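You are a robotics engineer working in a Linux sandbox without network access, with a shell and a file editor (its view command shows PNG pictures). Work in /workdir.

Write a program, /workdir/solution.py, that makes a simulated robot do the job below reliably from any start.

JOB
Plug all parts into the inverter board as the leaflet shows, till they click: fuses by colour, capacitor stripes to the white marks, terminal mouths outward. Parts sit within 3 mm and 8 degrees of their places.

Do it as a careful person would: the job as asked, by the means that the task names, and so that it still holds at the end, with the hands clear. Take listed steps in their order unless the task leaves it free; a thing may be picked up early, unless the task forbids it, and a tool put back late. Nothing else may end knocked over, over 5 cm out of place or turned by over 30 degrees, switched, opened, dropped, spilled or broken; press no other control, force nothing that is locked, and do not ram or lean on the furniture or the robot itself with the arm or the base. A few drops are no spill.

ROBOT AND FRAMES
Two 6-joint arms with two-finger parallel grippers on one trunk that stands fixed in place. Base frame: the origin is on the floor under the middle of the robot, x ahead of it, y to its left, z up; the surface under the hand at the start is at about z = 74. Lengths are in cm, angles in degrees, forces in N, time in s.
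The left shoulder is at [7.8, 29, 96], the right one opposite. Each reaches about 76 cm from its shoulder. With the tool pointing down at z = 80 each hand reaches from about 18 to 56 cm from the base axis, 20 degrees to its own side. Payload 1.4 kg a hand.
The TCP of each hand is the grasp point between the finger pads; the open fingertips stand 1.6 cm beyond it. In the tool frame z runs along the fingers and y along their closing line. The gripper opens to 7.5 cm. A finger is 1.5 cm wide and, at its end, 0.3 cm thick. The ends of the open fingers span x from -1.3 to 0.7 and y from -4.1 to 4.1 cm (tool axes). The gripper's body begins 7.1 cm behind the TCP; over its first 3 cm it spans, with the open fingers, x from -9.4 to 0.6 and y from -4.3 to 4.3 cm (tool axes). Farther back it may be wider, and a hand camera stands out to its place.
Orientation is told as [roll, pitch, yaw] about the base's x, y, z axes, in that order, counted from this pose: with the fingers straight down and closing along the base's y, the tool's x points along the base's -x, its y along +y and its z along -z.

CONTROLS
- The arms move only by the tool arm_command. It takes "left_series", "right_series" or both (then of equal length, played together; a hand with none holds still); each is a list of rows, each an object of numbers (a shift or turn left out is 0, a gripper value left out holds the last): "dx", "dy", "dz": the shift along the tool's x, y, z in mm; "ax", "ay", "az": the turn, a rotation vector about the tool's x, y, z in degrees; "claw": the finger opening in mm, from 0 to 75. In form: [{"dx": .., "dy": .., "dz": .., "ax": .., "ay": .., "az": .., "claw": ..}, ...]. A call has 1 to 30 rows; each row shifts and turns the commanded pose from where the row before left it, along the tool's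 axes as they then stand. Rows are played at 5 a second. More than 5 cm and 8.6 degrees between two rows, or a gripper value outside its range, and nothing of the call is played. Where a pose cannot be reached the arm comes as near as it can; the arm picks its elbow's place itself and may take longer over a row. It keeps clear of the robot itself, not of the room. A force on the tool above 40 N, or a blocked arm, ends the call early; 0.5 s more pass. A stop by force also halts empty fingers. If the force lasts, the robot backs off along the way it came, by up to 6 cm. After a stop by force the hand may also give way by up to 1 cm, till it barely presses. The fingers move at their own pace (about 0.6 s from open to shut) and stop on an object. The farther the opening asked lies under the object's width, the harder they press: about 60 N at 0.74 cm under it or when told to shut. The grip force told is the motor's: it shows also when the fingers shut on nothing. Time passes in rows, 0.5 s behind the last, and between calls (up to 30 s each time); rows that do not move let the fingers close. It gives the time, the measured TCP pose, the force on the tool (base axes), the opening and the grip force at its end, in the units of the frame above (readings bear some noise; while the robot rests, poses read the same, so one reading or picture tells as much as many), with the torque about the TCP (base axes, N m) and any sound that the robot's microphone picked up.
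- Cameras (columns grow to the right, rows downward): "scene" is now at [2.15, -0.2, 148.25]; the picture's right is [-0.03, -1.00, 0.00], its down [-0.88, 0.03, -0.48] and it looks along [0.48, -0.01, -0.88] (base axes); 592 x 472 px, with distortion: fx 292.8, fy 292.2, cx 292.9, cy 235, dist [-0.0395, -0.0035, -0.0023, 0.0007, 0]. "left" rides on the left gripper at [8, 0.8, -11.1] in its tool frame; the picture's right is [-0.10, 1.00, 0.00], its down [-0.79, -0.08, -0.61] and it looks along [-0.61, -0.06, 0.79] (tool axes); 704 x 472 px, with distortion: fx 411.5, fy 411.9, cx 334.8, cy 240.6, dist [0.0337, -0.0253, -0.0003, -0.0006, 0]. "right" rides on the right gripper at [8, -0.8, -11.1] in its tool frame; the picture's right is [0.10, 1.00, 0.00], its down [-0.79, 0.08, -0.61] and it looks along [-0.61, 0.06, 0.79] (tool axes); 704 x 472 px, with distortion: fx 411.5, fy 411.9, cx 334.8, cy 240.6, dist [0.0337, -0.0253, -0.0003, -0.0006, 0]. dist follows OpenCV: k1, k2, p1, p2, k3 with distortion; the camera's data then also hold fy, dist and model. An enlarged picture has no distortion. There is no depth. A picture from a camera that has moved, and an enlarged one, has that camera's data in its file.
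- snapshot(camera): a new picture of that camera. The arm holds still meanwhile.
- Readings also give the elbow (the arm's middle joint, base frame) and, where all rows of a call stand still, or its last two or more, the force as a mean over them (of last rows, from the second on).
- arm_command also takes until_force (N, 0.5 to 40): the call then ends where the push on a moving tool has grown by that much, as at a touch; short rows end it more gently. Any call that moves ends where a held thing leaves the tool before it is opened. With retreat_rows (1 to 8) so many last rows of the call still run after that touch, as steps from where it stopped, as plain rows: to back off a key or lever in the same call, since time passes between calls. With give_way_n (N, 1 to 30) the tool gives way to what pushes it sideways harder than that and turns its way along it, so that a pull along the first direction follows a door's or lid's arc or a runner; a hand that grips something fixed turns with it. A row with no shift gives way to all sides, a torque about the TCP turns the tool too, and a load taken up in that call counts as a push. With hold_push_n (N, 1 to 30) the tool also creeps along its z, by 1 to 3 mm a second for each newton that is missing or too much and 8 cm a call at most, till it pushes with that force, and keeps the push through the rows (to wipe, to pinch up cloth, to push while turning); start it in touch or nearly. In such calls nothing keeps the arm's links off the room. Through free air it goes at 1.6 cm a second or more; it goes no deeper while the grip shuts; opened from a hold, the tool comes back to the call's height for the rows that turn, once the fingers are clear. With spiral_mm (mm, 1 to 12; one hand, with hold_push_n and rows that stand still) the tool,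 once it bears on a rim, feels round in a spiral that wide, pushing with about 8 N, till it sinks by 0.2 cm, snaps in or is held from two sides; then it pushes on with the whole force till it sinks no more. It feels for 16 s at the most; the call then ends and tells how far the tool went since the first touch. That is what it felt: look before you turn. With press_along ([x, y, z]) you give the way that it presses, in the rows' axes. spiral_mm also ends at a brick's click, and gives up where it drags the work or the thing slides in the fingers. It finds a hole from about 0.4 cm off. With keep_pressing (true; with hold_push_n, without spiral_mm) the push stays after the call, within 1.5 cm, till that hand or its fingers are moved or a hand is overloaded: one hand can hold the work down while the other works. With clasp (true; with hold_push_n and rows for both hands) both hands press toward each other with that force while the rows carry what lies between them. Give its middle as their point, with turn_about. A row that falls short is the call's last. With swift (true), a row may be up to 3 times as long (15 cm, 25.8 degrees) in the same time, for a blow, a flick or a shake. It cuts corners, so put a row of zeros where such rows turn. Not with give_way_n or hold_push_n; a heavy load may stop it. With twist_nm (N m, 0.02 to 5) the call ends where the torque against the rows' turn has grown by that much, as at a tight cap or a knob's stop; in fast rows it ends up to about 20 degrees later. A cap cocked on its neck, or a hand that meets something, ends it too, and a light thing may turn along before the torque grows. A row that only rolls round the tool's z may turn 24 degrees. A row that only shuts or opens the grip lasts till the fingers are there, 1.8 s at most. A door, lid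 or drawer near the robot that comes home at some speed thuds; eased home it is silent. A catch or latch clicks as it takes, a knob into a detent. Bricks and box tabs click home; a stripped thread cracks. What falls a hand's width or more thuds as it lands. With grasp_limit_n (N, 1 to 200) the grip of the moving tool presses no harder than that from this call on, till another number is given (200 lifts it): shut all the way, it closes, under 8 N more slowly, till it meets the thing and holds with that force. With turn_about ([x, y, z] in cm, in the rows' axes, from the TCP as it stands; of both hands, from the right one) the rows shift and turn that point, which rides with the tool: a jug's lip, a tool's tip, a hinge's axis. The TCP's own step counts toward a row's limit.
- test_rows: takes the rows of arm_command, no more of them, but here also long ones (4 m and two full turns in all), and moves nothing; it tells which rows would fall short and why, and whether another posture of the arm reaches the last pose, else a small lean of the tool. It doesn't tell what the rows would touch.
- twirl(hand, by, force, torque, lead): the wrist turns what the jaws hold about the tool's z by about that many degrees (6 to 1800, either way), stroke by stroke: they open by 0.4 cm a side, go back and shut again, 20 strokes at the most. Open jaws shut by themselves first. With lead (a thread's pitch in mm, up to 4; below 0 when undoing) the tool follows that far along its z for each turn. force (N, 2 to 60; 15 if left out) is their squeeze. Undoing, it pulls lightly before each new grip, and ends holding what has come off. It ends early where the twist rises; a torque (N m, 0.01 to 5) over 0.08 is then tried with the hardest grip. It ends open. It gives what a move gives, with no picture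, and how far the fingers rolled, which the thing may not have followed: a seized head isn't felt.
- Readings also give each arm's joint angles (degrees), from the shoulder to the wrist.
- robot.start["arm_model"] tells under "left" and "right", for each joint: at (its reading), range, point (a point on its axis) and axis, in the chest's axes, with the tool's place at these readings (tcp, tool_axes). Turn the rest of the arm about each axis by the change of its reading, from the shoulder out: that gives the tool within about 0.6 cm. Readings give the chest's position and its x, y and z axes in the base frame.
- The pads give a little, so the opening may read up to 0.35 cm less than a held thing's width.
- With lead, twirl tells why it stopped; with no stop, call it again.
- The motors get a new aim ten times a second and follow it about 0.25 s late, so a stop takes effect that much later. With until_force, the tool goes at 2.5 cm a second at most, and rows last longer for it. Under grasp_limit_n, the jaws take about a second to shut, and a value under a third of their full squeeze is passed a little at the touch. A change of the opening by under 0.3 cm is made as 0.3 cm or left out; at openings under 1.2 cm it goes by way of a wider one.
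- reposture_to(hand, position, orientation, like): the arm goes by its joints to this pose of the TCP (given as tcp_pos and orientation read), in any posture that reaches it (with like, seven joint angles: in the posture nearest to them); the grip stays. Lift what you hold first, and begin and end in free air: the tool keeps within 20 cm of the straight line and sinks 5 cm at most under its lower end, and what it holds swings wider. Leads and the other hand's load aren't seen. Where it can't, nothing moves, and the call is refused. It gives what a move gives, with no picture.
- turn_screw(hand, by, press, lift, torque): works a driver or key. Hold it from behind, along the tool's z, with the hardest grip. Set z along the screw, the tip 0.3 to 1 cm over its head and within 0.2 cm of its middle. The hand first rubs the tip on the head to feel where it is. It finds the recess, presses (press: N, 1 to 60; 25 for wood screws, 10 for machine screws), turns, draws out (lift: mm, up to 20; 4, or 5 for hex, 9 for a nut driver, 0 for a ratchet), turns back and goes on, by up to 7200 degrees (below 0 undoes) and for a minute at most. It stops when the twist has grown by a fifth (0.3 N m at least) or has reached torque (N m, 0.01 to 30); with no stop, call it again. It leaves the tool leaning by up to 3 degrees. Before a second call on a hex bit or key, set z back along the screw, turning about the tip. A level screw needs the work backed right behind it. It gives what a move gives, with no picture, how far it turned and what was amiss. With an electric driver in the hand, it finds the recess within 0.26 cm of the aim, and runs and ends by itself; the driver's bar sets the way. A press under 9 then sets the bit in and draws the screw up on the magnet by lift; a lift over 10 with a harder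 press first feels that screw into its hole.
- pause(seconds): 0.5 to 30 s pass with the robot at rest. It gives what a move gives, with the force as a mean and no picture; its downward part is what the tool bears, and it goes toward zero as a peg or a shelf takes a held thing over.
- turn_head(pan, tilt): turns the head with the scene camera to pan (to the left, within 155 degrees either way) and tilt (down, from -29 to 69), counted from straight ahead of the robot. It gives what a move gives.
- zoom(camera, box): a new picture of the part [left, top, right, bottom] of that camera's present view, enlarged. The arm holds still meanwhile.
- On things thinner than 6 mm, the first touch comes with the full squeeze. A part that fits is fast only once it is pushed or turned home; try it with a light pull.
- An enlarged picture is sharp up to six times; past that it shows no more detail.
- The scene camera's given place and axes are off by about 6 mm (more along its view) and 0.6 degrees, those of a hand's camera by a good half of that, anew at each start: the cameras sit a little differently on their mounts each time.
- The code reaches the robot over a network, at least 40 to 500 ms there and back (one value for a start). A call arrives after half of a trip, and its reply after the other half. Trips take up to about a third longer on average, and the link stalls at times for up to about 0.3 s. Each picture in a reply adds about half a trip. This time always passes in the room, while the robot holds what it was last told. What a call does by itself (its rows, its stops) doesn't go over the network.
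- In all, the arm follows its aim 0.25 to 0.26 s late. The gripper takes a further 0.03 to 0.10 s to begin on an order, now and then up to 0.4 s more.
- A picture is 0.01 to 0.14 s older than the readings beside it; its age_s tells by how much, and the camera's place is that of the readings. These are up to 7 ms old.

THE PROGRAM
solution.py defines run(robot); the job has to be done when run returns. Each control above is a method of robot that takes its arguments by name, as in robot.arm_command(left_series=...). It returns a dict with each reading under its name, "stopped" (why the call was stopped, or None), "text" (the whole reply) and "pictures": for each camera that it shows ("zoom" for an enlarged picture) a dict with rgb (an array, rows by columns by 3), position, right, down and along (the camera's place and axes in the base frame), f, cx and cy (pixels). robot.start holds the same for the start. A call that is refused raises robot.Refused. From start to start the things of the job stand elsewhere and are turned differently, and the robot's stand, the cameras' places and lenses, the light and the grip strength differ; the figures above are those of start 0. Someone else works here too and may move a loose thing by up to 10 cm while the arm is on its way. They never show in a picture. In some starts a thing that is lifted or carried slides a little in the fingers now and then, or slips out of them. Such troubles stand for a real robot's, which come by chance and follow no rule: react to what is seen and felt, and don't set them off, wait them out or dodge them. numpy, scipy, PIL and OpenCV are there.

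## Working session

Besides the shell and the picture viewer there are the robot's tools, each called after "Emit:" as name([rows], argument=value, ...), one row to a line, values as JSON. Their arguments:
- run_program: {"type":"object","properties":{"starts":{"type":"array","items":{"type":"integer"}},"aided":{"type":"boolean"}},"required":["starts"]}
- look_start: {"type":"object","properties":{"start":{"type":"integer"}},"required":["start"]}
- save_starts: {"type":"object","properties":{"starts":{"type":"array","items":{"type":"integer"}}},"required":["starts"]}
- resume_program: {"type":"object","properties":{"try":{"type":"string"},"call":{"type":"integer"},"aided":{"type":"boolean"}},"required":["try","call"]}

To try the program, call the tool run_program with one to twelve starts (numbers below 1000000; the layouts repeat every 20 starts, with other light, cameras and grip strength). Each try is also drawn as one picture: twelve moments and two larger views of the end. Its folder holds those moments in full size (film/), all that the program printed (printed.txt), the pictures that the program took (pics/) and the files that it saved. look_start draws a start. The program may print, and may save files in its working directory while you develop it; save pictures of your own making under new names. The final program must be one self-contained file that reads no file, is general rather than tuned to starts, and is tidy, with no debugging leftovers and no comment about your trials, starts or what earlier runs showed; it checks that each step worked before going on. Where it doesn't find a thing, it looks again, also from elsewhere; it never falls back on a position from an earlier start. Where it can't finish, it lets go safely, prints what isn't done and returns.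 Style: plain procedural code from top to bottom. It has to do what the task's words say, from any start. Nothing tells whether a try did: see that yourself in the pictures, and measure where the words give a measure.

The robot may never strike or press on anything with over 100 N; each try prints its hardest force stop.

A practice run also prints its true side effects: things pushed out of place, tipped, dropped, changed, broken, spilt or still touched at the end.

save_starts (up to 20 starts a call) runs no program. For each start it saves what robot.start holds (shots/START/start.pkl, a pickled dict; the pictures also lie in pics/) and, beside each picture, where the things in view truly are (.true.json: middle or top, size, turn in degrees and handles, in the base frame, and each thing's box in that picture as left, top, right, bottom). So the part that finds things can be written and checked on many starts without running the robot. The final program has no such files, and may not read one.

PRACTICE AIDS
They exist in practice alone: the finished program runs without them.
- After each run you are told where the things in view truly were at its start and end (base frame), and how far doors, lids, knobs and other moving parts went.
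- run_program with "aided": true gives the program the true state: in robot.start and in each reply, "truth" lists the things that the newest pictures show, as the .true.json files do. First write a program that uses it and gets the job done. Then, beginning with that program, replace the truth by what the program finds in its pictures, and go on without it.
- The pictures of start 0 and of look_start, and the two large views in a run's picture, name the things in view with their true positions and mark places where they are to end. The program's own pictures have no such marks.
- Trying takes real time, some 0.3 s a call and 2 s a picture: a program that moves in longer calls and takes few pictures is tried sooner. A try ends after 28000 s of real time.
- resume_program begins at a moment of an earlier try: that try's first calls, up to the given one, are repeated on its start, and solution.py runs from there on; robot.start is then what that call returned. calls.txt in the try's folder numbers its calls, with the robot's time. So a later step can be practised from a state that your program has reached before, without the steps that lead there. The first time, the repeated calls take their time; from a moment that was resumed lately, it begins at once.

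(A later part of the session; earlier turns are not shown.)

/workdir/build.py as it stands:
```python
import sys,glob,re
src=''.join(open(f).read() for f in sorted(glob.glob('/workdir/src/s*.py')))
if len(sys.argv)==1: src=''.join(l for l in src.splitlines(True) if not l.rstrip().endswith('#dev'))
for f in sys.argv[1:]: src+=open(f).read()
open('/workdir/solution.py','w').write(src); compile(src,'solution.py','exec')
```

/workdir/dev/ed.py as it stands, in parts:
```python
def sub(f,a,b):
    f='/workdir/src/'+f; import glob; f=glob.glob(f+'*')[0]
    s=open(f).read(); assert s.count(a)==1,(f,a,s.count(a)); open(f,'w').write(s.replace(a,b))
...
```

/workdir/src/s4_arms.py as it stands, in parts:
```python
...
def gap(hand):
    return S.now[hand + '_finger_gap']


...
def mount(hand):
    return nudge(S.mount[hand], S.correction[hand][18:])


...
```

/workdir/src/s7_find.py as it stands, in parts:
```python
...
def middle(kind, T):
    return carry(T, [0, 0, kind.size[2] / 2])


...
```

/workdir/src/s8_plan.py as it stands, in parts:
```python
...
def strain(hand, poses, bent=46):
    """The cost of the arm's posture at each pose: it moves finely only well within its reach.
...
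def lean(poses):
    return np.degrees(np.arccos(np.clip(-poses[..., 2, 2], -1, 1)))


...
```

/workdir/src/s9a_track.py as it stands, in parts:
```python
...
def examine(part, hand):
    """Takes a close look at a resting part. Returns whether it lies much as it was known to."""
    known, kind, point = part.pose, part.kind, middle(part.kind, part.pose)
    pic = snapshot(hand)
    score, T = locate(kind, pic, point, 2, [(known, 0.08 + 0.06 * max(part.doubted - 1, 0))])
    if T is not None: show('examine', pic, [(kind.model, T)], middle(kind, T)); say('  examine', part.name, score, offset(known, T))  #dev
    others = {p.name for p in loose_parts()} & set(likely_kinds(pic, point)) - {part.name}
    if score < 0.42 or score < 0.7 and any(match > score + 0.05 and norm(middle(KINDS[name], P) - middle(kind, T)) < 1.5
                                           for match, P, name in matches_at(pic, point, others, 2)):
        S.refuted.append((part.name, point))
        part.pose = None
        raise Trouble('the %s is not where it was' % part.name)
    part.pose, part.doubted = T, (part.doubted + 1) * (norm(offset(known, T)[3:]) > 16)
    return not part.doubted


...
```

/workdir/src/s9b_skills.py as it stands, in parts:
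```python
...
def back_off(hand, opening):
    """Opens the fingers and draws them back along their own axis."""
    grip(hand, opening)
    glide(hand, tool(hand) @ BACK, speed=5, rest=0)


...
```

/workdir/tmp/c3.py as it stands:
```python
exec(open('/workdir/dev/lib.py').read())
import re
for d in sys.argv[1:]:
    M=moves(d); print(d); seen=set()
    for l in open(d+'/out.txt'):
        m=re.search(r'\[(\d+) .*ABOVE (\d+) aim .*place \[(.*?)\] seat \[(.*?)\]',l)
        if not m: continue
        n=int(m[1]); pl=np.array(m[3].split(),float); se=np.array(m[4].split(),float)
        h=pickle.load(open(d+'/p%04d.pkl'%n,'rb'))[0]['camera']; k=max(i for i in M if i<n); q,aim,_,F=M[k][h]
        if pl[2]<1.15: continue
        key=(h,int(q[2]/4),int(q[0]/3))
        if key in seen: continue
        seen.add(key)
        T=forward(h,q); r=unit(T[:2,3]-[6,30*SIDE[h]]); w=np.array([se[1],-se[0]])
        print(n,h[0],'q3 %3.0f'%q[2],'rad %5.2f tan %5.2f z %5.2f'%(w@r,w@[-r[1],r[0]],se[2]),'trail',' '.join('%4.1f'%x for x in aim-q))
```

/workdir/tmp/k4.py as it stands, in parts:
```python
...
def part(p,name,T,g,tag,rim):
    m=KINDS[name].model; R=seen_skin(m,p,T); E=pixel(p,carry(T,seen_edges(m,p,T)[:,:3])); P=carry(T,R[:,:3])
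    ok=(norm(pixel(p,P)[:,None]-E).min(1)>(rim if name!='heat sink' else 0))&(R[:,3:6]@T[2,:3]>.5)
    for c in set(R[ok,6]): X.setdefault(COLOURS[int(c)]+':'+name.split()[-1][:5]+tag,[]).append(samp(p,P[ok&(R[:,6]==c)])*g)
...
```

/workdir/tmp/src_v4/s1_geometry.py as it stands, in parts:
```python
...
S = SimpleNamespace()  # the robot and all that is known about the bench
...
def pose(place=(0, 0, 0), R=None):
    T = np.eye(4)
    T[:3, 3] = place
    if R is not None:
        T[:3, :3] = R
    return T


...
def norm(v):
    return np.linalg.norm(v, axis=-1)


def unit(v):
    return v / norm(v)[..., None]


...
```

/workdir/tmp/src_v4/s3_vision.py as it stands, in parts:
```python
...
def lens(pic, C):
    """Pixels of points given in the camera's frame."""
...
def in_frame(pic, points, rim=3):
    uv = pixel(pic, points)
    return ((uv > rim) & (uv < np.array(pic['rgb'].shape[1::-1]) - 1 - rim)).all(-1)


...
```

```bash
cd /workdir && cat src/s9b_skills.py
```

```text
# ---------------------------------------------------------------- taking, passing on and laying down

def back_off(hand, opening):
    """Opens the fingers and draws them back along their own axis."""
    grip(hand, opening)
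    glide(hand, tool(hand) @ BACK, speed=5, rest=0)


def close_in(hand, goal):
    """Brings the open fingers to a pose along their own axis, in steps. Returns whether they got there."""
    if norm(offset(goal @ BACK, tool(hand)) * [1, 1, 0.2, 0.05, 0.05, 0.05]) > 0.35:
        glide(hand, goal @ pose([0, 0, -3.1]), learn=True)
    glide(hand, goal @ pose([0, 0, -1.5]), speed=3, learn=True)
    say('  half way', offset(goal @ pose([0, 0, -1.5]), tool(hand)), forces(hand), 'open', gap(hand))  #dev
    for _ in range(2):
        glide(hand, goal, speed=3)
        say('  close_in', offset(goal, tool(hand)), forces(hand))  #dev
        miss = offset(goal, tool(hand))[:3]
        if norm(miss * [1, 0.7, 0.8]) < 0.4:
            break
    return norm(miss * [1, 0.7, 0.8]) < 0.55


def lookout(part, hand, T):
    """Pose T, raised as far as the camera needs to see the part over what stands in front of it."""
    points = carry(part.pose, part_balls(part.kind)[:27, :3])
    points = (points + middle(part.kind, part.pose)) / 2
    solids = [planes(carry(B, box(*(2 * half)))) for B, half, name in obstacles(part) if name not in ('bench', 'holder')]
    poses = [T] + [P for P in (pose([0, 0, 4]) @ T, pose([0, 0, 8]) @ T) if np.isfinite(strain(hand, P))]
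    return min(poses, key=lambda P: hidden(points, (P @ mount(hand))[:3, 3], solids).mean() + 0.03 * P[2, 3])


def pick(part, take):
    """Takes a resting part, unless a close look shows that it calls for another grasp."""
    _, hand, G, width = take

    def costs():
        blocks = round_about(part, middle(part.kind, part.pose))
        return pick_costs((part.pose @ G)[None], np.array([width]), blocks, SPARES)[:, 0]

    choice = costs().argmin()
    park(OTHER[hand])
    if not allowed(hand, [part.pose @ G @ BACK, part.pose @ G]):
        S.misses += [part.pose @ G] * 3
        say('  not allowed')  #dev
        return
    travel(hand, lookout(part, hand, part.pose @ G @ BACK), claw=width + 2 * SPARES[choice], rest=3)
    if not examine(part, hand):
        return
    goal = part.pose @ G
    if not np.isfinite(costs().min() + strain(hand, goal) + strain(hand, goal @ BACK)):
        return
    if costs()[choice] > costs().min() + 1:
        grip(hand, width + 2 * SPARES[costs().argmin()])
    S.misses.append(goal)
    there = close_in(hand, goal)
    if there:
        grip(hand, 0)
    say('  gripped', gap(hand), 'of', width)  #dev
    if not there or not 0.35 < gap(hand) < width + 0.45:
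        back_off(hand, max(width + 1.5, gap(hand)))
        raise Trouble('the grip on the %s missed' % part.name)
    part.hand, part.hold = hand, squared(part.kind, inv(tool(hand)) @ part.pose)
    glide(hand, pose([0, 0, 1.5]) @ tool(hand) @ pose([0, 0, -1.5 * (lean(goal) < 15)]), speed=3)
    look_held(part)
    S.misses.pop()


def hand_over(part, seat, where):
    """Passes a part to the other hand, which takes it with the given grasp, unless it has slid on the way."""
    giver, kind, (_, taker, G, width) = part.hand, part.kind, seat
    park(taker)
    travel(giver, where @ inv(part.hold), rest=3)
    look_held(part)
    T = tool(giver) @ part.hold
    rooms = [between_hands(inv(part.hold)[None], np.array([gap(giver) + 0.08]), G[None], np.array([width]), spare)[0]
             for spare in SPARES[:4]]
    if not part.firm or norm(offset(where, T)[3:]) > 12 or max(rooms) < 0.2:
        return
    opening = width + 2 * next(spare for spare, room in zip(SPARES, rooms) if room >= min(max(rooms) - 0.1, 0.4))
    travel(taker, T @ G @ BACK, claw=opening, rest=3)
    for _ in range(3):
        held_at, T, pic = tool(giver), tool(giver) @ part.hold, snapshot(taker, part)
        score, seen = rate(kind, [pic], spotted(kind, pic, [T], 0.8, 1)[0], [0.3] * 3 + [1.5] * 3, prior=T)
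        say('  taker sees', score, offset(T @ G, seen @ G), 'q', joints(giver), joints(taker), 'rooms', np.array(rooms)); show('taker', pic, [(kind.model, seen)], middle(kind, seen))  #dev
        T = seen if score > 0.4 else T
        if close_in(taker, T @ G) and norm(offset(held_at, tool(giver))[:3]) < 0.35:
            grip(taker, 0)
            say('  taken', gap(taker), 'of', width, forces(taker), 'giver moved', offset(held_at, tool(giver))[:3])  #dev
            if max(width - 0.6, 0.35) < gap(taker) < width + 0.35:
                part.hand, part.hold = taker, squared(kind, inv(tool(taker)) @ tool(giver) @ inv(held_at) @ T)
                back_off(giver, gap(giver) + 2 * SPARE + 0.1)
                park(giver)
                return look_held(part)
        say('  NOT taken; giver moved', offset(held_at, tool(giver))[:3])  #dev
        back_off(taker, opening)
        look_held(part)
    part.firm = False
    raise Trouble('the %s hand missed the %s' % (taker, part.name))


def lay_down(part, seats):
    hand, width = part.hand, gap(part.hand) + 0.1
    T = plan_laying(part, seats, width)
    say('  lay at', middle(part.kind, T), 'up', T[2, :3], 'lean', lean(T @ inv(part.hold)))  #dev
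    goal = T @ inv(part.hold)
    park(OTHER[hand])
    travel(hand, pose([0, 0, 2.5]) @ goal)
    check_grip(part)
    glide(hand, pose([0, 0, -0.05]) @ goal)
    part.hand, part.pose, part.laid = None, T, part.laid + 1
    back_off(hand, width + 2 * SPARE)


# ---------------------------------------------------------------- plugging in

HOVER = 2.2  # run-up of the pins, over which the joints take up their friction
ERRORS = box(*[np.arange(-0.36, 0.37, 0.04)] * 2)  # by how much the pictures may misplace the pins


def caught(miss, blur):
    """The chance that pins which are so far off find their holes."""
    return 1 / (1 + np.exp((norm(miss) - 0.11) / blur))


def bring_witness(part, target):
    """Brings the other hand's camera to where it sees a held part and its place from the side, if there is such a view."""
    hand, other, point = part.hand, OTHER[part.hand], target[:3, 3] + [0, 0, 2]
    ray, solids, views = unit(point - (tool(hand) @ mount(hand))[:3, 3]), hiders(part), []
    holder, pressing = (whole_arm(hand, joints(hand) + thrust(hand, point, force)) for force in (0, 22))
    points = np.vstack([carry(T, part_balls(part.kind)[:, :3]) for T in (tool(hand) @ part.hold, pose([0, 0, 1]) @ target)])
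    for q in viewpoints(other, point, (21, 35)):
        eye, arm = (tool_at(other, q) @ mount(other))[:3, 3], whole_arm(other, q)[::2]
        line = np.array([(*(point + share * (eye - point)), 1.5) for share in np.arange(0.3, 1, 0.1)])
        if apart(arm, holder) > 5 and apart(arm, pressing) > 2 and apart(line, holder) > 0 and clearance(arm, [S.stand]) > 4:
            view = unit(point - eye)
            views.append((2 * hidden(points, eye, solids).mean() + (view @ ray) ** 2 + 0.7 * view[2] + norm(point - eye) / 40, q))
    say('  side views', len(views), np.sort([v[0] for v in views])[:3])  #dev
    for _, q in sorted(views, key=lambda v: v[0])[:3]:
        with suppress(Trouble):
            travel(other, q, claw=7.5)
            return True
    return False


def board_in(pic, guess):
    """Where a picture shows the board, or None."""
    T, _, quality = fit(BOARD, [pic], guess, [0.5] * 3 + [1] * 3, reaches=(7, 5, 4, 3, 2, 1.5, 1.2, 1.2))
    if quality < 0.5:
        say('  weak board', pic['camera'], quality)  #dev
        T, _, quality = max((T, _, quality), search(BOARD, pic, [guess, S.board], 40, [0.7] * 3 + [2] * 3), key=lambda f: f[2])
        say('  NO BOARD' if quality < 0.38 else '  then', quality)  #dev
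    return T if quality > 0.38 else None


def sight_seat(part, target, seat, watched):
    """Looks at a held part and the board together. Corrects 'seat': the part's place as the arm's readings have it."""
    slot, pics = inv(S.board) @ target, [snapshot(part.hand, BOARD)]
    board = board_in(pics[0], seat @ inv(slot))
    if board is not None and watched:
        side = zoom(OTHER[part.hand], target[:3, 3] + [0, 0, 2], 2, BOARD)
        seen = board_in(side, S.board)
        pics += [] if seen is None else [dict(side, pose=board @ inv(seen) @ side['pose'])]
    look_held(part, pics)
    return seat if board is None else board @ slot


def next_aim(misses):
    """Where the holes most likely are, given the places where the pins have not gone in."""
    belief = (1 + (norm(ERRORS) / 0.16) ** 2) ** -3
    for miss in misses:
        belief *= 1 - 0.7 * caught(ERRORS - miss, 0.02)
    return ERRORS[(caught(ERRORS[:, None] - ERRORS, 0.04) @ belief).argmax()]


def plug(part, target):
    """Sets the pins down where the pictures show their holes, or else close by, and presses the part home.

    One camera tells little about the part's distance and tilt, so after a miss the other hand's camera joins in.
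    """
    hand, pin, planned, first = part.hand, part.kind.pin, part.hold, not part.tried

    def held_as_planned():
        return part.firm and norm(offset(planned, part.hold) * [1, 1, 1, 0.05, 0.05, 0.05]) < 0.6 \
            and np.isfinite(strain(hand, target @ inv(part.hold), 57))

    park(OTHER[hand])
    travel(hand, pose([0, 0, pin + HOVER]) @ target @ inv(part.hold), rest=3)
    watched = not first and bring_witness(part, target)
    seat, height, drift, misses, S.clicked = target, 0.7, np.zeros(2), [], False
    for attempt in range(9):
        aim = next_aim(misses) - drift
        glide(hand, seat @ pose([*aim, pin + height]) @ inv(part.hold), learn=True)
        seat = sight_seat(part, target, seat, watched)
        place = offset(seat, tool(hand) @ part.hold)
        say(' ABOVE', attempt, 'aim', aim, 'place', place, 'seat', offset(target, seat), 'lean', lean(tool(hand)), 'watched', watched)  #dev
        if place[2] < pin + 0.2:
            height = min(height + 0.35, 1.4)
        elif held_as_planned() and norm(place[:2] - aim) < 0.7 and norm(place[3:]) < 3:
            part.tried = True
            set_down(hand, carry(part.hold, [0, 0, -pin]), carry(seat, [*aim, 0]))
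            say(' LAND', 'place', offset(seat, tool(hand) @ part.hold), 'pin', pin, forces(hand))  #dev
            misses.append(press_home(part, target, seat, watched)[:2])
            drift += 0.4 * np.clip(misses[-1] - aim - drift, -0.25, 0.25)
        if S.clicked:
            part.hand, part.pose, part.seated = None, target, True
            back_off(hand, gap(hand) + 2 * SPARE)
            part.seated = S.clicked
            return
        if first and part.tried or not held_as_planned():
            part.tried = True
            return glide(hand, pose([0, 0, HOVER]) @ tool(hand), speed=5)
        glide(hand, seat @ pose([*aim, pin + HOVER]) @ inv(part.hold), speed=5)
    part.firm = False
    raise Trouble('the %s does not find its holes' % part.name)


def press_home(part, target, seat, watched):
    """Presses harder and harder while the pins sink in, till the part clicks, and then eases off.

    A lighter grip lets a part that sits askew in the fingers right itself. Returns where the part was last seen, in the frame of its place.
    """
    hand, T = part.hand, tool(part.hand) @ part.hold
    place, push = offset(seat, T), thrust(hand, T[:3, 3], 1)
    bottom = leading(hand, [solve(hand, pose([0, 0, -np.clip(place[2], 0, 0.4)]) @ tool(hand))])[-1]
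    for force, hardest_grip, sunk in ((12, 200, 0.15), (24, 200, 0.3), (24, 26, 0.3), (31, 22, 0.3)):
        try:
            play(hand, np.linspace(S.aim[hand], bottom + force * push, 5)[1:], rest=2, hardest_grip=hardest_grip)
        except Trouble:
            if not S.clicked:
                raise
        if not S.clicked:
            seat = sight_seat(part, target, tool(hand) @ part.hold @ inv(nudge(np.eye(4), place)), watched)
            place = offset(seat, tool(hand) @ part.hold)
            say(' PRESS', force + (hardest_grip < 99), 'place', place, forces(hand), S.clicked)  #dev
        else: say(' PRESS', force + (hardest_grip < 99), 'snap', forces(hand))  #dev
        if S.clicked or place[2] > part.kind.pin - sunk:
            break
    play(hand, [(S.aim[hand] + joints(hand)) / 2, joints(hand)], rest=0)
    return place


# ---------------------------------------------------------------- the job

NO_SEATS = {hand: [] for hand in HANDS}


def present_grasp(part):
    """The grasp with which a part is held, rated like the nearest of its kind's grasps."""
    table, G = grasps_of(part.kind), inv(part.hold)
    k = [norm(((table.pose - G)[:, :3] * [2, 2, 2, 1]).reshape(-1, 12)).argmin()]
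    return SimpleNamespace(pose=G[None], width=np.array([gap(part.hand) + 0.08]), cost=table.cost[k], aside=table.aside[k])


def pass_on(part, target, seats):
    """Plugs a held part in, or gives it to the other hand, or lays it down: whichever promises most."""
    hand, grasp, limit = part.hand, present_grasp(part), detour_cost(part, seats) + 3
    if not part.firm or norm(offset(part.hold, squared(part.kind, part.hold))[3:]) > 5:
        return lay_down(part, seats)
    direct = min([seat[0] for seat in seatings(part, target, hand, grasp, 1)] + [limit])
    take = (grasp.cost[0], hand, grasp.pose[0], grasp.width[0])
    cost, _, seat, where = handover(part, [take], seats[OTHER[hand]], direct - 2 * (direct < limit))
    say('OPTIONS', part.name, hand, 'direct', direct, 'handover', cost if seat else None, 'limit', limit)  #dev
    if seat:
        hand_over(part, seat, where)
    elif direct < limit:
        plug(part, target)
    else:
        lay_down(part, seats)


def fetch(name, seats):
    """Takes the handiest loose part of a kind."""
    if name in missing():
        survey({name})
    plans = [(*plan_fetch(part, seats), part) for part in loose_parts() if part.name == name and part.pose is not None]
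    cost, take, part = min(plans, key=lambda plan: plan[0], default=(0, None, None))
    if take is None:
        for part in loose_parts():
            part.pose = None
        raise Trouble('no %s is within reach' % name)
    say('FETCH', name, take[1], 'cost', cost, 'at', middle(part.kind, part.pose), 'lean', lean(part.pose @ take[2]), 'w', take[3])  #dev
    pick(part, take)


def recover():
    """After trouble: notes what has left the fingers and lifts the hands off whatever they touch."""
    call('pause', seconds=1)
    for hand in HANDS:
        part = held_by(hand)
        if part and gap(hand) < 0.35:
            part.hand = part.pose = None
        if clearance(placed(tool(hand), carried_balls(hand, gap(hand))), obstacles()) < 1:
            with suppress(Trouble):
                glide(hand, pose([0, 0, 2.5]) @ tool(hand))


def filled(target):
    return any(part.seated and part.pose is target for part in S.parts)


def fill(name, target):
    """Gets a part of that name into its place, as far as that can be done."""
    seats = all_seatings(next(part for part in S.parts if part.name == name and not part.seated), target)
    for _ in range(24):
        checkpoint()  #dev
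        part = held_by('left') or held_by('right')
        try:
            if part is None:
                fetch(name, seats)
            elif part.name != name:
                lay_down(part, NO_SEATS)
            else:
                pass_on(part, target, seats)
        except Trouble as trouble:
            print('Trying again:', trouble)
            say('TROUBLE', trouble)  #dev
            recover()
        if filled(target):
            return


def inspect():
    """Looks at the board from above. A part that is not in its place, or the wrong way round, counts as loose again."""
    for hand in HANDS:
        park(hand)
    pic = zoom('scene', S.board[:3, 3], 4.5)
    for part in S.parts:
        if part.seated:
            kind, view, turned = part.kind, dict(pic, hiders=hiders(part)), part.pose @ turn(z=180)
            right, wrong = (rate(kind, [view], T, [0.15, 0.15, 0.1, 1, 1, 2])[0] for T in (part.pose, turned))
            if right < 0.55 or wrong > right + 0.04: say('  inspect', part.name, right, wrong)  #dev
            if wrong > max(right + 0.12, 0.5):
                part.seated, part.pose = False, turned
            elif right < (0.43 if S.popped else 0.25):
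                part.seated, part.pose = False, None
    cv2.imwrite('o%04d_inspect.jpg' % len(LOG), overlay(pic, [(p.kind.model, p.pose) for p in S.parts if p.seated][-3:], 2))  #dev


def read_places():
    """Each step's places as (name, pose), with the fuses sorted by the colours of the labels on the board."""
    steps = [[(name, S.board @ pose(slot)) for name, slot in step] for step in STEPS]
    pic = zoom('scene', S.board[:3, 3], 4.5)
    for step in steps:
        names, targets = zip(*step)
        if names[0].endswith('fuse'):
            label = box(np.arange(-1.4, 1.5, 0.2), (-2, -1.6), (-1.3,))
            colours = np.float32([[np.median(colours_at(pic, carry(T, label)), axis=0) for T in targets]])
            hues = cv2.cvtColor(colours * S.balance['scene'], cv2.COLOR_RGB2HSV)[0, :, 0]
            say('  label hues', hues)  #dev
            step[:] = zip(min(itertools.permutations(names), key=lambda order: np.sqrt(
                abs(hues - [np.mean(SHADES[KINDS[name].colour][0]) for name in order])).sum()), targets)
    return steps


def get_ready():
    """Finds the board and the fixtures, calibrates the arms and finds the parts."""
    for hand in HANDS:
        park(hand)
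    call('turn_head', pan=0, tilt=58)
    find_board()
    find_stand()
    balance([S.lens['scene']])
    map_fixtures(scene_tiles())
    S.fixtures.append(UNKNOWN)
    for hand in HANDS:
        calibrate_arm(hand)
    survey(set(KINDS))


def let_go(hand):
    """Lays down what the hand holds, or else lowers it over the bench as far as there is room, and takes the hand away."""
    for _ in range(3):
        try:
            if held_by(hand):
                lay_down(held_by(hand), NO_SEATS)
            return park(hand)
        except Trouble:
            recover()
    with suppress(Trouble):
        if held_by(hand):
            travel(hand, pose([30, 8 * SIDE[hand], 88], DOWN))
            room = clearance(placed(tool(hand), carried_balls(hand, gap(hand))), obstacles())
            glide(hand, pose([0, 0, min(0.2 - room, 0)]) @ tool(hand))
            back_off(hand, gap(hand) + 2 * SPARE)


def run(robot):
    begin(robot)
    try:
        get_ready()
        due = []
        for step in read_places():
            due += [SimpleNamespace(name=name, target=target, tries=3) for name, target in step]
            while any(place.tries and not filled(place.target) for place in due):
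                for place in due:
                    if place.tries and not filled(place.target):
                        place.tries -= 1
                        fill(place.name, place.target)
                with suppress(Trouble):
                    inspect()
    except Trouble as trouble:
        print('Giving up:', trouble)
    for hand in HANDS:
        let_go(hand)
    left = [part.name for part in S.parts if not part.seated]
    print('Not plugged in: ' + ', '.join(left) if left else 'All parts are plugged in.')
```

```bash
cd /workdir && cat tmp/t8.py; cat dev/f1.py; cat dev/tail.py; cat dev/sum.sh; cat dev/ed.py
```

```text
exec(open('/workdir/dev/lib.py').read())
ims=[]
for n in (300,310):
    p=pic_at('runs/023_start7',n); part=[q for q in S.parts if q.name=='heat sink'][0]; k=part.kind; K=part.pose
    s,T=locate(k,p,middle(k,K),2,[(K,.08)]); print(n,round(s,2),middle(k,K),middle(k,T),T[2,:3],p['pose'][:3,3])
    s2,T2=rate(k,[p],K,[.5,.5,.3,3,3,6]); print('   direct',s2,middle(k,T2))
    ims+=[crop(p,[(k.model,X)],middle(k,T),k=3,size=480) for X in (K,T,T2)]
cv2.imwrite('tmp/m.png',np.vstack([np.hstack(ims[:3]),np.hstack(ims[3:6])]))
class Enough(Exception): pass
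_run=run
def run(robot):
    t0=time.time(); _fill=fill; _recover=recover; _check=checkpoint; fails=[]; st={}
    def counted():
        _recover(); st['n']+=1
    def check():
        _check()
        if st['n']>=5 or S.now['clock']>st['t']+520: raise Enough
    def limited(name,target):
        if len(fails)>2 or S.now['clock']>3200 or any(t is target for t in fails): return
        st.update(n=0,t=S.now['clock'])
        with suppress(Enough): _fill(name,target)
        say('=====',name,filled(target),'took %.0f'%(S.now['clock']-st['t']),'real %.0f'%(time.time()-t0))
        if not filled(target): fails.append(target)
    globals().update(fill=limited,recover=counted,checkpoint=check)
    try: _run(robot)
    except Exception: say(traceback.format_exc())


# ======== dev only
import pickle, time, builtins, traceback, os
np.set_printoptions(precision=2,suppress=True,linewidth=250)
LOG=[]; _call=call
def fmt(x):
    if isinstance(x,(float,np.floating)): return '%.2f'%x
    if isinstance(x,np.ndarray) and x.ndim==1: return '['+' '.join(('%.2f' if abs(v)<10 else '%.0f')%v for v in x).replace('-0.','-.').replace(' 0.',' .')+']'
    return x
def say(*a):
    with open('out.txt','a') as f: builtins.print('[%d %.0fs]'%(len(LOG),S.now['clock']),*map(fmt,a),file=f)
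def forces(h): return 'F=%s'%np.round(S.now[h+'_ft_force']).astype(int)
def yaw_of(T): return round(np.degrees(np.arctan2(*T[1::-1,0 if abs(T[2,0])<.7 else 2])))
def call(name,**k):
    r=_call(name,**k); LOG.append(name)
    if r.get('truth'): S.truth=r['truth']
    s=[l for l in r['text'].split('\n') if not l.startswith(('left_','right_','clock','chest','head pan','stops so far')) and l.strip() and 'joints allow' not in l]
    if name in('snapshot','zoom'): s=[l for l in s if 'heard' in l]
    if s: say('  text:',' | '.join(s)[:400])
    if name in('arm_command','reposture_to'):
        with open('moves.pkl','ab') as f: pickle.dump((len(LOG),{h:(joints(h),S.aim[h],gap(h),S.now[h+'_ft_force']) for h in HANDS},r['stopped']),f)
    return r
_dress=dress
def dress(pic,camera,skip):
    p=_dress(pic,camera,skip)
    d={k:v for k,v in p.items() if k not in('rgb','like','bare','log','hiders') and type(k)==str}
    pickle.dump((d,{h:(tool(h),gap(h)) for h in HANDS},[(q.name,q.pose,q.hand,q.hold,q.seated) for q in S.parts],getattr(S,'board',None),getattr(S,'truth',None),dict(S.balance),list(S.fixtures)),open('p%04d.pkl'%len(LOG),'wb'))
    return p
def checkpoint():
    d={k:v for k,v in vars(S).items() if k not in('robot','now','lens','parts')}
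    d['parts']=[{k:v for k,v in vars(q).items() if k!='kind'} for q in S.parts]
    d['lens']={c:{k:(v[:,:,:0] if k=='rgb' else v) for k,v in p.items() if k not in('like','bare','log') and type(k)==str} for c,p in S.lens.items()}
    d['bench'],d['taken']=np.packbits(S.bench),np.packbits(S.taken); d['clock']=S.now['clock']
    pickle.dump(d,open('c%04d.pkl'%len(LOG),'wb'))
def restore(f):
    d=pickle.load(open(f,'rb')); vars(S).update(d)
    S.parts=[SimpleNamespace(kind=KINDS[q['name']],**q) for q in d['parts']]
    S.bench,S.taken=(np.unpackbits(d[k]).reshape(380,600)>0 for k in('bench','taken'))
def overlay(pic,items,k=1,gamma=0.8):
    im=cv2.resize((255*(pic['rgb'][:,:,::-1]/255.)**gamma).astype(np.uint8),None,fx=k,fy=k,interpolation=cv2.INTER_CUBIC)
    for model,T in items:
        E=seen_edges(model,pic,T)
        for u,v in (pixel(pic,carry(T,E[:,:3]))+.5)*k-.5: cv2.circle(im,(int(u*16),int(v*16)),10,(0,0,255),-1,cv2.LINE_AA,4)
    return im
def crop(pic,items,point,k=2,size=400):
    im=overlay(pic,items,k); u,v=np.clip(pixel(pic,point)*k-size/2,0,np.array(im.shape[1::-1])-size).astype(int)
    return im[v:v+size,u:u+size]
def show(tag,pic,items,point): cv2.imwrite('o%04d_%s.jpg'%(len(LOG),tag.replace(' ','_')),crop(pic,items,point))
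TN={'smoothing capacitor':'capacitor','changeover relay':'relay','blade fuse':'yellow fuse','driver module':'driver','terminal plug':'terminal','heat sink':'heat sink','drive transformer':'transformer','ring choke':'choke'}
def truth_pose(q):
    k=KINDS[TN[q['name']]]; R=rot([0,0,q['yaw']])
    if q['tilt']>40: R=R@(rot([0,-q['tilt'],0]) if k.flat==0 else rot([q['tilt'],0,0]))
    return pose(q['centre'],R)@pose([0,0,-(k.size[2]-k.pin)/2])
#!/bin/bash
# one line per try: part:seconds/landings(troubles)
for d in "$@"; do python3 - $d <<'P'
import sys,re
out=[];n=a=0;ex=''
for l in open(sys.argv[1]+'/out.txt'):
    if ' LAND ' in l: n+=1
    elif ' ABOVE ' in l: a+=1
    elif 'lay at' in l: ex+='P'
    elif ' taken ' in l and 'NOT' not in l: ex+='H'
    elif 'NOT taken' in l: ex+='h'
    elif 'TROUBLE' in l: ex+='!%s'%re.match(r'\[(\d+)',l)[1]+' '
    elif '=====' in l:
        m=re.search(r'\[(\d+).*===== (.*) (True|False) took (\d+)',l); out.append('%s@%s:%ss %d/%d %s%s'%(m[2][:4],m[1],m[4],n,a,ex.strip(),' FAIL'*(m[3]=='False'))); n=a=0; ex=''
print(sys.argv[1][5:],' | '.join(out))
P
done
def sub(f,a,b):
    f='/workdir/src/'+f; import glob; f=glob.glob(f+'*')[0]
    s=open(f).read(); assert s.count(a)==1,(f,a,s.count(a)); open(f,'w').write(s.replace(a,b))
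def redef(f,name,new):
    """Replaces a top-level function."""
    import glob,re; f=glob.glob('/workdir/src/'+f+'*')[0]; s=open(f).read()
    m=re.search(r'^def %s\(.*?(?=\n\n\n|\Z)'%name,s,re.S|re.M); assert m,name
    tail='\n' if m.end()==len(s) else ''
    open(f,'w').write(s[:m.start()]+new.strip('\n')+tail+s[m.end():])
```

```bash
cd /workdir && export OMP_NUM_THREADS=1 && python3 - <<'E'
import sys; sys.path.insert(0,'/workdir/dev')
from ed import *
sub('s9a',"""    part.pose, part.doubted = T,""","""    ray = unit(point - pic['pose'][:3, 3])
    if ray[2] > -0.35 and norm(middle(kind, T) - point) < 1.5:  # a flat view tells little about the distance
        T = pose(ray * (ray @ (point - middle(kind, T)))) @ T
    part.pose, part.doubted = T,""")
sub('s9b',"""        back_off(hand, max(width + 1.5, gap(hand)))
""","""        part.pose = part.pose if lean(goal) < 45 else None
        back_off(hand, max(width + 1.5, gap(hand)))
""")
sub('s9b',"""    poses = [T] + [P for P in (pose([0, 0, 4]) @ T, pose([0, 0, 8]) @ T) if np.isfinite(strain(hand, P))]
""","""    poses = [T] + [P for P in (pose([0, 0, 4]) @ T, pose([0, 0, 8]) @ T) if np.isfinite(strain(hand, P))
                   and in_frame(dict(S.lens[hand], pose=P @ mount(hand)), points, 30).all()]
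""")
E
cat src/s8_plan.py; grep -n "def in_frame" -A6 src/s3_vision.py;  grep -n "S.lens" src/s[3-6]*.py
```

```text
# ---------------------------------------------------------------- choosing grasps
# A grasp is the tool's pose in the part's frame, with the width between the fingers and a cost; lower is better.

PAD = np.array([(x, 0, z) for z in np.arange(1.375, -1.3, -0.25)
                for x in np.arange(0.45, np.interp(z, (-1.33, 1.5), (-2.6, -0.73)), -0.25)])
PAD_POINT = pose([0.15, 0, -1.05])  # from the point that is gripped to the TCP
BACK = pose([0, 0, -3.6])           # from a grasp to where its approach begins
SPARE = 0.5                         # room on each side of a part for fingers that let it go
SPARES = (1.25, 1, 0.75, 0.5, 0.35)  # the same for fingers that take it, as far as there is room

# Balls along the camera's view: of a held part, and of a resting part from where the approach begins.
SIGHT_LINE = np.array([(8 * share, 0, 1.5 - 12.6 * share, 1.3 - share) for share in np.arange(0.15, 0.8, 0.1)])
VIEW_CONE = np.array([(8 * share, 0, 1 - 15.7 * share, 2.6 * (1 - share)) for share in np.arange(0.2, 0.9, 0.07)])


def stations(low, high):
    reach = max((high - low) / 2 - 0.5, 0.15)
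    return (low + high) / 2 + np.linspace(-reach, reach, 2 * int(np.ceil(min(reach / 0.45, 3))) + 1)


def grasps_of(kind):
    """All grasps with the pads flat on two faces of a part. 'aside' is the grip's distance from the part's z axis."""
    if not hasattr(kind, 'grasps'):
        table = []
        spins = [turn(z=spin) for spin in (range(0, 90, 15) if kind is KINDS['capacitor'] else [0])]
        for axis, angle, flip in itertools.product((0, 1), range(0, 360, 10), (1, -1)):
            low, high = kind.faces[axis].min(0), kind.faces[axis].max(0)
            y = flip * np.eye(3)[axis]
            z = rot(y * angle) @ [0, 0, -1]
            points = box(*[(0,) if k == axis else stations(low[k], high[k]) for k in range(3)])
            G = np.tile(pose(R=np.c_[np.cross(y, z), y, z]) @ PAD_POINT, (len(points), 1, 1))
            pad = carry(G[0], PAD) + points[:, None]
            G[:, :3, 3] += points
            on = ((pad > low) & (pad < high)).all(-1)
            area, centre = on.sum(1) / 16, (pad * on[..., None]).sum(1) / np.maximum(on.sum(1), 1)[:, None]
            cost = 3 * np.maximum(1 - area / 2.4, 0) ** 2 + 0.4 * norm(centre - [0, 0, kind.size[2] / 2]) ** 2
            columns = np.full(len(G), high[axis] - low[axis]), cost, norm(centre[:, :2])
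            table += [[column[area > 0.7] for column in (spin @ G, *columns)] for spin in spins]
        kind.grasps = SimpleNamespace(**dict(zip(('pose', 'width', 'cost', 'aside'), map(np.concatenate, zip(*table)))))
    return kind.grasps


def loose_grasps(kind, T):
    """Grasps from any side, also askew, banked or near an end: good enough to move a resting part to a better place."""
    corners, centre = carry(T, kind.model.corners), middle(kind, T)
    bottom, top = corners[:, 2].min(), corners[:, 2].max()
    yaw, bank, lean, aside, depth = box(range(0, 360, 10), (0, -10, 10), range(-60, 61, 6), np.arange(-1.6, 1.7, 0.8),
                                        (1.3, 0.6)).T
    yaw += np.degrees(np.arctan2(*T[1::-1, abs(T[2, :3]).argmin()]))
    level = Rotation.from_euler('Z', yaw[:, None], degrees=True).as_matrix()
    spans = (carry(T, part_balls(kind)[:, :3]) - centre) @ level
    low, high = spans.min(1), spans.max(1)
    width, rise = (high - low)[:, 1], np.sin(np.radians(abs(bank)))
    G = np.tile(np.eye(4), (len(yaw), 1, 1))
    G[:, :3, :3] = Rotation.from_euler('ZXY', np.c_[yaw, bank, lean], degrees=True).as_matrix() @ DOWN
    G[:, :3, 3] = centre + level[:, :, 1] * (high + low)[:, 1:2] / 2 + level[:, :, 0] * aside[:, None]
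    tips = 0.55 + 0.006 * abs(lean)
    G[:, 2, 3] = np.maximum(top - depth, bottom + tips + (width / 2 + 0.4) * rise)
    overlap = top - G[:, 2, 3] + tips - width / 2 * rise
    along = abs(level[:, :, 1] @ T[:3, :3])
    askew, on_pins = np.degrees(np.arccos(np.minimum(along.max(1), 1))), along[:, 2] > 0.7
    cost = 3 + (askew / 15) ** 2 * (1 + abs(aside)) + on_pins + 2 * abs(aside) + 12 * rise + 2 * np.maximum(1.5 - overlap, 0)
    k = (overlap > 0.3) & (aside > low[:, 0] + 0.4) & (aside < high[:, 0] - 0.4) & (cost < 20)
    return SimpleNamespace(pose=inv(T) @ G[k] @ PAD_POINT, width=width[k], cost=cost[k])


def strain(hand, poses, bent=46):
    """The cost of the arm's posture at each pose: it moves finely only well within its reach.

    A wrist that is truly pitched more than it reads goes with an elbow that is truly straighter than it reads.
    """
    q = rough_joints(hand, poses)
    elbow = rough_joints(hand, pose([max(0.33 * S.correction[hand][3], 0), 0, 0]) @ poses)[..., 2]
    cost = (np.maximum(14 - slack(q), 0) / 8) ** 2 + (np.maximum(bent - elbow, 0) / 11) ** 2
    return np.where((slack(q) > 1) & (elbow > bent - 30), cost, np.inf)


def lean(poses):
    return np.degrees(np.arccos(np.clip(-poses[..., 2, 2], -1, 1)))


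def squeeze(room, scant, ample, least=None):
    """The cost of having only so much room."""
    cost = 4 * (np.maximum(ample - room, 0) / (ample - scant)) ** 2
    return np.where(room > (scant if least is None else least), cost, np.inf)


def best_of(hand, grasps, cost, room_cost, count):
    """The cheapest grasps, as (cost, hand, pose, width); the room round them is checked only as far as needed."""
    order, chosen = np.argsort(cost)[:np.isfinite(cost).sum()], []
    for first in range(0, len(order), 150):
        some = order[first:first + 150]
        if len(chosen) >= count and cost[some[0]] > chosen[count - 1][0]:
            break
        chosen += [(c, hand, grasps.pose[k], grasps.width[k]) for k, c in zip(some, cost[some] + room_cost(some)) if c < 99]
        chosen.sort(key=lambda c: c[0])
    return chosen[:count]


def round_about(part, point):
    """The obstacles near a point. What is right under it is sunk a little, since the fingertips may touch that."""
    blocks = []
    for T, half, name in near(obstacles(part), point, 24):
        under = abs(T[2, 3] + half[2] - floor_at(point)) < 0.01
        blocks.append((pose([0, 0, -0.45 * under]) @ T, half, name))
    return blocks


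def view_room(poses, blocks):
    """How clear the camera's view of a resting part is, from where the approach to each pose begins."""
    return np.minimum(clearance(placed(poses, VIEW_CONE), [S.stand]),
                      clearance(placed(poses, VIEW_CONE * [1, 1, 1, 0.5]), blocks))


def pick_costs(poses, widths, blocks, spares):
    """The cost of going down on a part at each pose, for each room to spare beside the fingers."""
    costs = []
    for spare in spares:
        balls = np.concatenate([placed(P, hand_balls(widths + 2 * spare)) for P in (poses, poses @ BACK)], 1)
        costs.append(squeeze(clearance(balls, blocks), 0.1, 0.55, -0.25) + (0.45 / spare) ** 2
                     + 2 * np.maximum(1.6 - clearance(balls, [S.stand]), 0))
    return np.array(costs) + 3 * np.clip(-view_room(poses, blocks), 0, 1.5)


def picks(part, T, hand, grasps, count):
    """The best grasps with which a hand can take a part that rests at T."""
    poses, blocks = T @ grasps.pose, round_about(part, middle(part.kind, T))
    cost = grasps.cost + np.where((lean(poses) < 66) & (grasps.width < 6), (lean(poses) / 25) ** 2, np.inf)
    cost += np.max([strain(hand, P) for P in (poses, poses @ BACK, pose([0, 0, 1.5]) @ poses)], axis=0)
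    for miss in S.misses:
        cost += 4 * (norm(poses[:, :3, 3] - miss[:3, 3]) + 4 * norm(poses[:, :3, 0] - miss[:3, 0]) < 1.3)
    return best_of(hand, grasps, cost, lambda k: pick_costs(poses[k], grasps.width[k], blocks, SPARES[2::2]).min(0),
                   count)


def seatings(part, target, hand, grasps, count):
    """The best grasps with which a hand can plug a part in."""
    poses, blocks = target @ grasps.pose, near(obstacles(part), target[:3, 3], 24)
    cost = grasps.cost + 3 * grasps.aside ** 2 + np.where(lean(poses) < 43, (lean(poses) / 22) ** 2, np.inf)
    cost += 1.5 * np.maximum(strain(hand, poses, 57), strain(hand, pose([0, 0, 3]) @ poses))
    cost += (np.maximum(0.72 - unit((poses @ mount(hand))[:, :3, 3] - target[:3, 3])[:, 2], 0) / 0.16) ** 2  # flat views

    def room_cost(k):
        room = [clearance(placed(poses[k], hand_balls(grasps.width[k] + 2 * s)), blocks) for s in (0, SPARE)]
        return squeeze(np.minimum(*room), 0.2, 0.7) + 1.5 * np.clip(-clearance(placed(poses[k], SIGHT_LINE), blocks), 0, 1)

    return best_of(hand, grasps, cost, room_cost, count)


def between_hands(A, a_width, B, b_width, spare=SPARE):
    """The room between two hands with grasps A and B (stacks) on one part, while the one or the other is open."""
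    room = np.full(len(A), 9.)
    for a, b in ((a_width, b_width + 2 * spare), (a_width + 2 * SPARE, b_width)):
        for P, p, Q, q in ((A, a, B, b), (B, b, A, a)):
            k = room > 0
            x, y, z, radius = placed(inv(P[k]) @ Q[k], hand_balls(q[k])).T
            for n, faces in enumerate(SHUT_HAND):
                points = np.array([x, abs(y) - p[k] / 2 * (n < 3), z, np.ones_like(x)], np.float32)
                room[k] = np.minimum(room[k], (np.tensordot(faces, points, 1).max(0) - radius).min(0))
    k = room > 0
    room[k] = np.minimum(room[k], apart(placed(A[k], BODY_BALLS), placed(B[k], BODY_BALLS)) - 1)
    return room


SHUT_HAND = [faces.astype(np.float32) for faces in hand_solids(0)[3:]]
MEETINGS = np.array([pose(place, R) for place in box((30, 36, 42), (-7, 0, 7), (85, 89, 94))
                     for R in Rotation.random(1200, random_state=0).as_matrix()])


def meeting(part, giver, A, B):
    """Where a hand with grasp A can give a part to the other with grasp B: (cost, the part's pose)."""
    taker, blocks = OTHER[giver], obstacles(part)
    cost = strain(giver, MEETINGS @ A) + (MEETINGS[:, 2, 3] - 85) / 6 + abs(MEETINGS[:, 0, 3] - 38) / 12
    poses, cost = MEETINGS[cost < 9], cost[cost < 9]
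    cost += np.max([strain(taker, poses @ B), strain(taker, poses @ B @ BACK), strain(giver, poses @ A @ BACK)], axis=0)
    for k in np.argsort(cost)[:min(60, np.isfinite(cost).sum())]:
        arms = [np.vstack([arm_balls(hand, rough_joints(hand, poses[k] @ G)), placed(poses[k] @ G, BODY_BALLS),
                           placed(poses[k] @ G @ BACK, BODY_BALLS)]) for hand, G in ((giver, A), (taker, B))]
        if clearance(np.vstack(arms), blocks) > 2.5 and min(apart(arms[0][:7], arms[1]), apart(arms[0], arms[1][:7])) > 3:
            return cost[k], poses[k]
    return np.inf, None


def handover(part, takes, seats, limit):
    """The best pair of a grasp that takes a part and one of the other hand that seats it: (cost, take, seat, where)."""
    best, fitting = (limit, None, None, None), []
    if not takes or not seats:
        return best
    (a_cost, _, A, a_width), (b_cost, _, B, b_width) = (map(np.array, zip(*grasps)) for grasps in (takes, seats))
    cost = a_cost[:, None] + b_cost + np.where(A[:, :3, 2] @ B[:, :3, 2].T < 0.45, 2, np.inf)
    order = np.argsort(cost, axis=None)[:min((cost < limit).sum(), 9000)]
    for first in range(0, len(order), 300):
        i, j = np.unravel_index(order[first:first + 300], cost.shape)
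        if len(fitting) > 20 and cost[i[0], j[0]] > fitting[0][0]:
            break
        total = cost[i, j] + squeeze(between_hands(A[i], a_width[i], B[j], b_width[j], 0.7), 0.1, 0.6, 0.27)
        fitting = sorted(fitting + [f for f in zip(total, i, j) if f[0] < limit])
    tried = []
    for total, i, j in fitting:
        relative = A[i, :3, :3].T @ B[j, :3, :3]
        if total < best[0] and len(tried) < 6 and all(abs(relative - R).max() > 0.3 for R in tried):
            tried.append(relative)
            extra, where = meeting(part, takes[i][1], A[i], B[j])
            best = min(best, (total + extra, takes[i], seats[j], where), key=lambda b: b[0])
    return best


def plan_pick(part, T, seats):
    """The best way to take a part that rests at T, straight to its place or by the other hand: (cost, grasp)."""
    best, grasps = (40, None), grasps_of(part.kind)
    for hand in HANDS:
        if seats[hand]:
            cost, _, G, width = map(np.array, zip(*seats[hand]))
            direct = picks(part, T, hand, SimpleNamespace(pose=G, width=width, cost=cost), 1)
            best = min([best] + [(take[0], take) for take in direct], key=lambda b: b[0])
    for hand in HANDS:
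        if seats[OTHER[hand]] and best[0] > seats[OTHER[hand]][0][0] + 2:
            pair = handover(part, picks(part, T, hand, grasps, 120), seats[OTHER[hand]], best[0])
            best = pair[:2] if pair[1] else best
    return best


def all_seatings(part, target):
    return {hand: seatings(part, target, hand, grasps_of(part.kind), 160) for hand in HANDS}


def detour_cost(part, seats):
    """The cost of laying a part down and taking it anew."""
    return 9 + 3 * part.laid + min([seats[hand][0][0] for hand in HANDS if seats[hand]], default=np.inf)


def plan_fetch(part, seats):
    """As plan_pick; but where that is poor, a grasp with which the part can be laid down somewhere better."""
    best, detour = plan_pick(part, part.pose, seats), detour_cost(part, seats)
    for hand, grasps in itertools.product(HANDS, (grasps_of(part.kind), loose_grasps(part.kind, part.pose))):
        if best[0] > detour:
            best = min([best] + [(take[0] + detour, take) for take in picks(part, part.pose, hand, grasps, 1)],
                       key=lambda b: b[0])
    return best


def plan_laying(part, seats, width):
    """Where a held part is best laid down so that it can be taken anew. Returns its pose there."""
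    hand, G, kind = part.hand, inv(part.hold), part.kind
    things = [b for b in obstacles(part) if b[2] != 'bench']
    inside = cv2.distanceTransform(S.bench.astype(np.uint8), cv2.DIST_L2, 5) * PLAN_STEP
    places, free = [], []
    for (x, y, _), margin in zip(PLAN[::12, ::12].reshape(-1, 3), inside[::12, ::12].ravel()):
        if margin > 4.5 and 23 < x < 58 and abs(y) < 26:
            floors = {floor_at(corner) for corner in box(5, 5, (0,)) + [x, y, 0]}
            if len(floors) == 1 and max(floors) < FOAM_Z + 0.2:
                places.append(pose([x, y, max(floors) - TABLE_Z]))
                free.append(min(margin - 3, clearance(np.array([[x, y, TABLE_Z + 1, 0]]), things)))
    rests = np.array([T @ turn(z=180 * way) for way in range(kind.ways) for T, _ in resting_poses(kind, TABLE_Z)])
    rests = rests[lean(rests @ G) < 64][::2]
    poses = (np.array(places)[:, None] @ rests).reshape(-1, 4, 4)
    wanted = OTHER[min(HANDS, key=lambda h: seats[h][0][0] if seats[h] else 99)]
    cost = np.maximum(strain(hand, poses @ G), strain(hand, poses @ G @ BACK)) + (lean(poses @ G) / 30) ** 2
    cost += abs(norm(poses[:, :2, 3] - [6, 30 * SIDE[wanted]]) - 34) / 5 + 2 * (abs(poses[:, 2, kind.flat]) < 0.9)
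    cost += np.outer(6 + 4 * np.maximum(6.5 - np.array(free), 0), rests[:, 2, 2] > 0.9).ravel()  # on its pins it may topple
    found = []
    for k in np.argsort(cost)[:min(np.isfinite(cost).sum(), 1500)]:
        T = poses[k]
        if len(found) < 8 and all(norm(T[:3, 3] - F[:3, 3]) > 9 or abs(T - F)[:3, :3].max() > 0.8 for _, F in found) \
                and clearance(placed(T, part_balls(kind)), [b for b in things if b[2] != 'holder']) > 2.2 \
                and clearance(placed(T @ G, hand_balls(7.5)), [S.stand]) > 1.8 \
                and clearance(placed(T @ G, hand_balls(width + 2 * SPARE)), round_about(part, middle(kind, T))) > 0.15:
            found.append((0.3 * cost[k] + plan_pick(part, T, seats)[0], T))
    if not found:
        raise Trouble('no place to lay the %s down' % part.name)
    return min(found, key=lambda f: f[0])[1]
55:def in_frame(pic, points, rim=3):
56-    uv = pixel(pic, points)
57-    return ((uv > rim) & (uv < np.array(pic['rgb'].shape[1::-1]) - 1 - rim)).all(-1)
58-
59-
60-def unhidden(rows, model, pic, T):
61-    rows = rows[in_frame(pic, carry(T, rows[:, :3]))]
src/s4_arms.py:152:    S.lens[camera] = pic
src/s4_arms.py:158:    whole = dict(S.lens[camera])
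src/s6_setup.py:16:    S.lens = {hand: dict(robot.start['pictures'][hand]) for hand in HANDS}
src/s6_setup.py:48:    T, _, quality = fit(edge, [dict(S.lens['scene'], hiders=[])], np.eye(4), [1, 0.01, 0.01, 0.01, 0.01, 1],
```

```bash
cd /workdir && export OMP_NUM_THREADS=1 && python3 build.py dev/tail.py dev/f1.py && cp -r src tmp/src_v5
```

```text
(no output)
```

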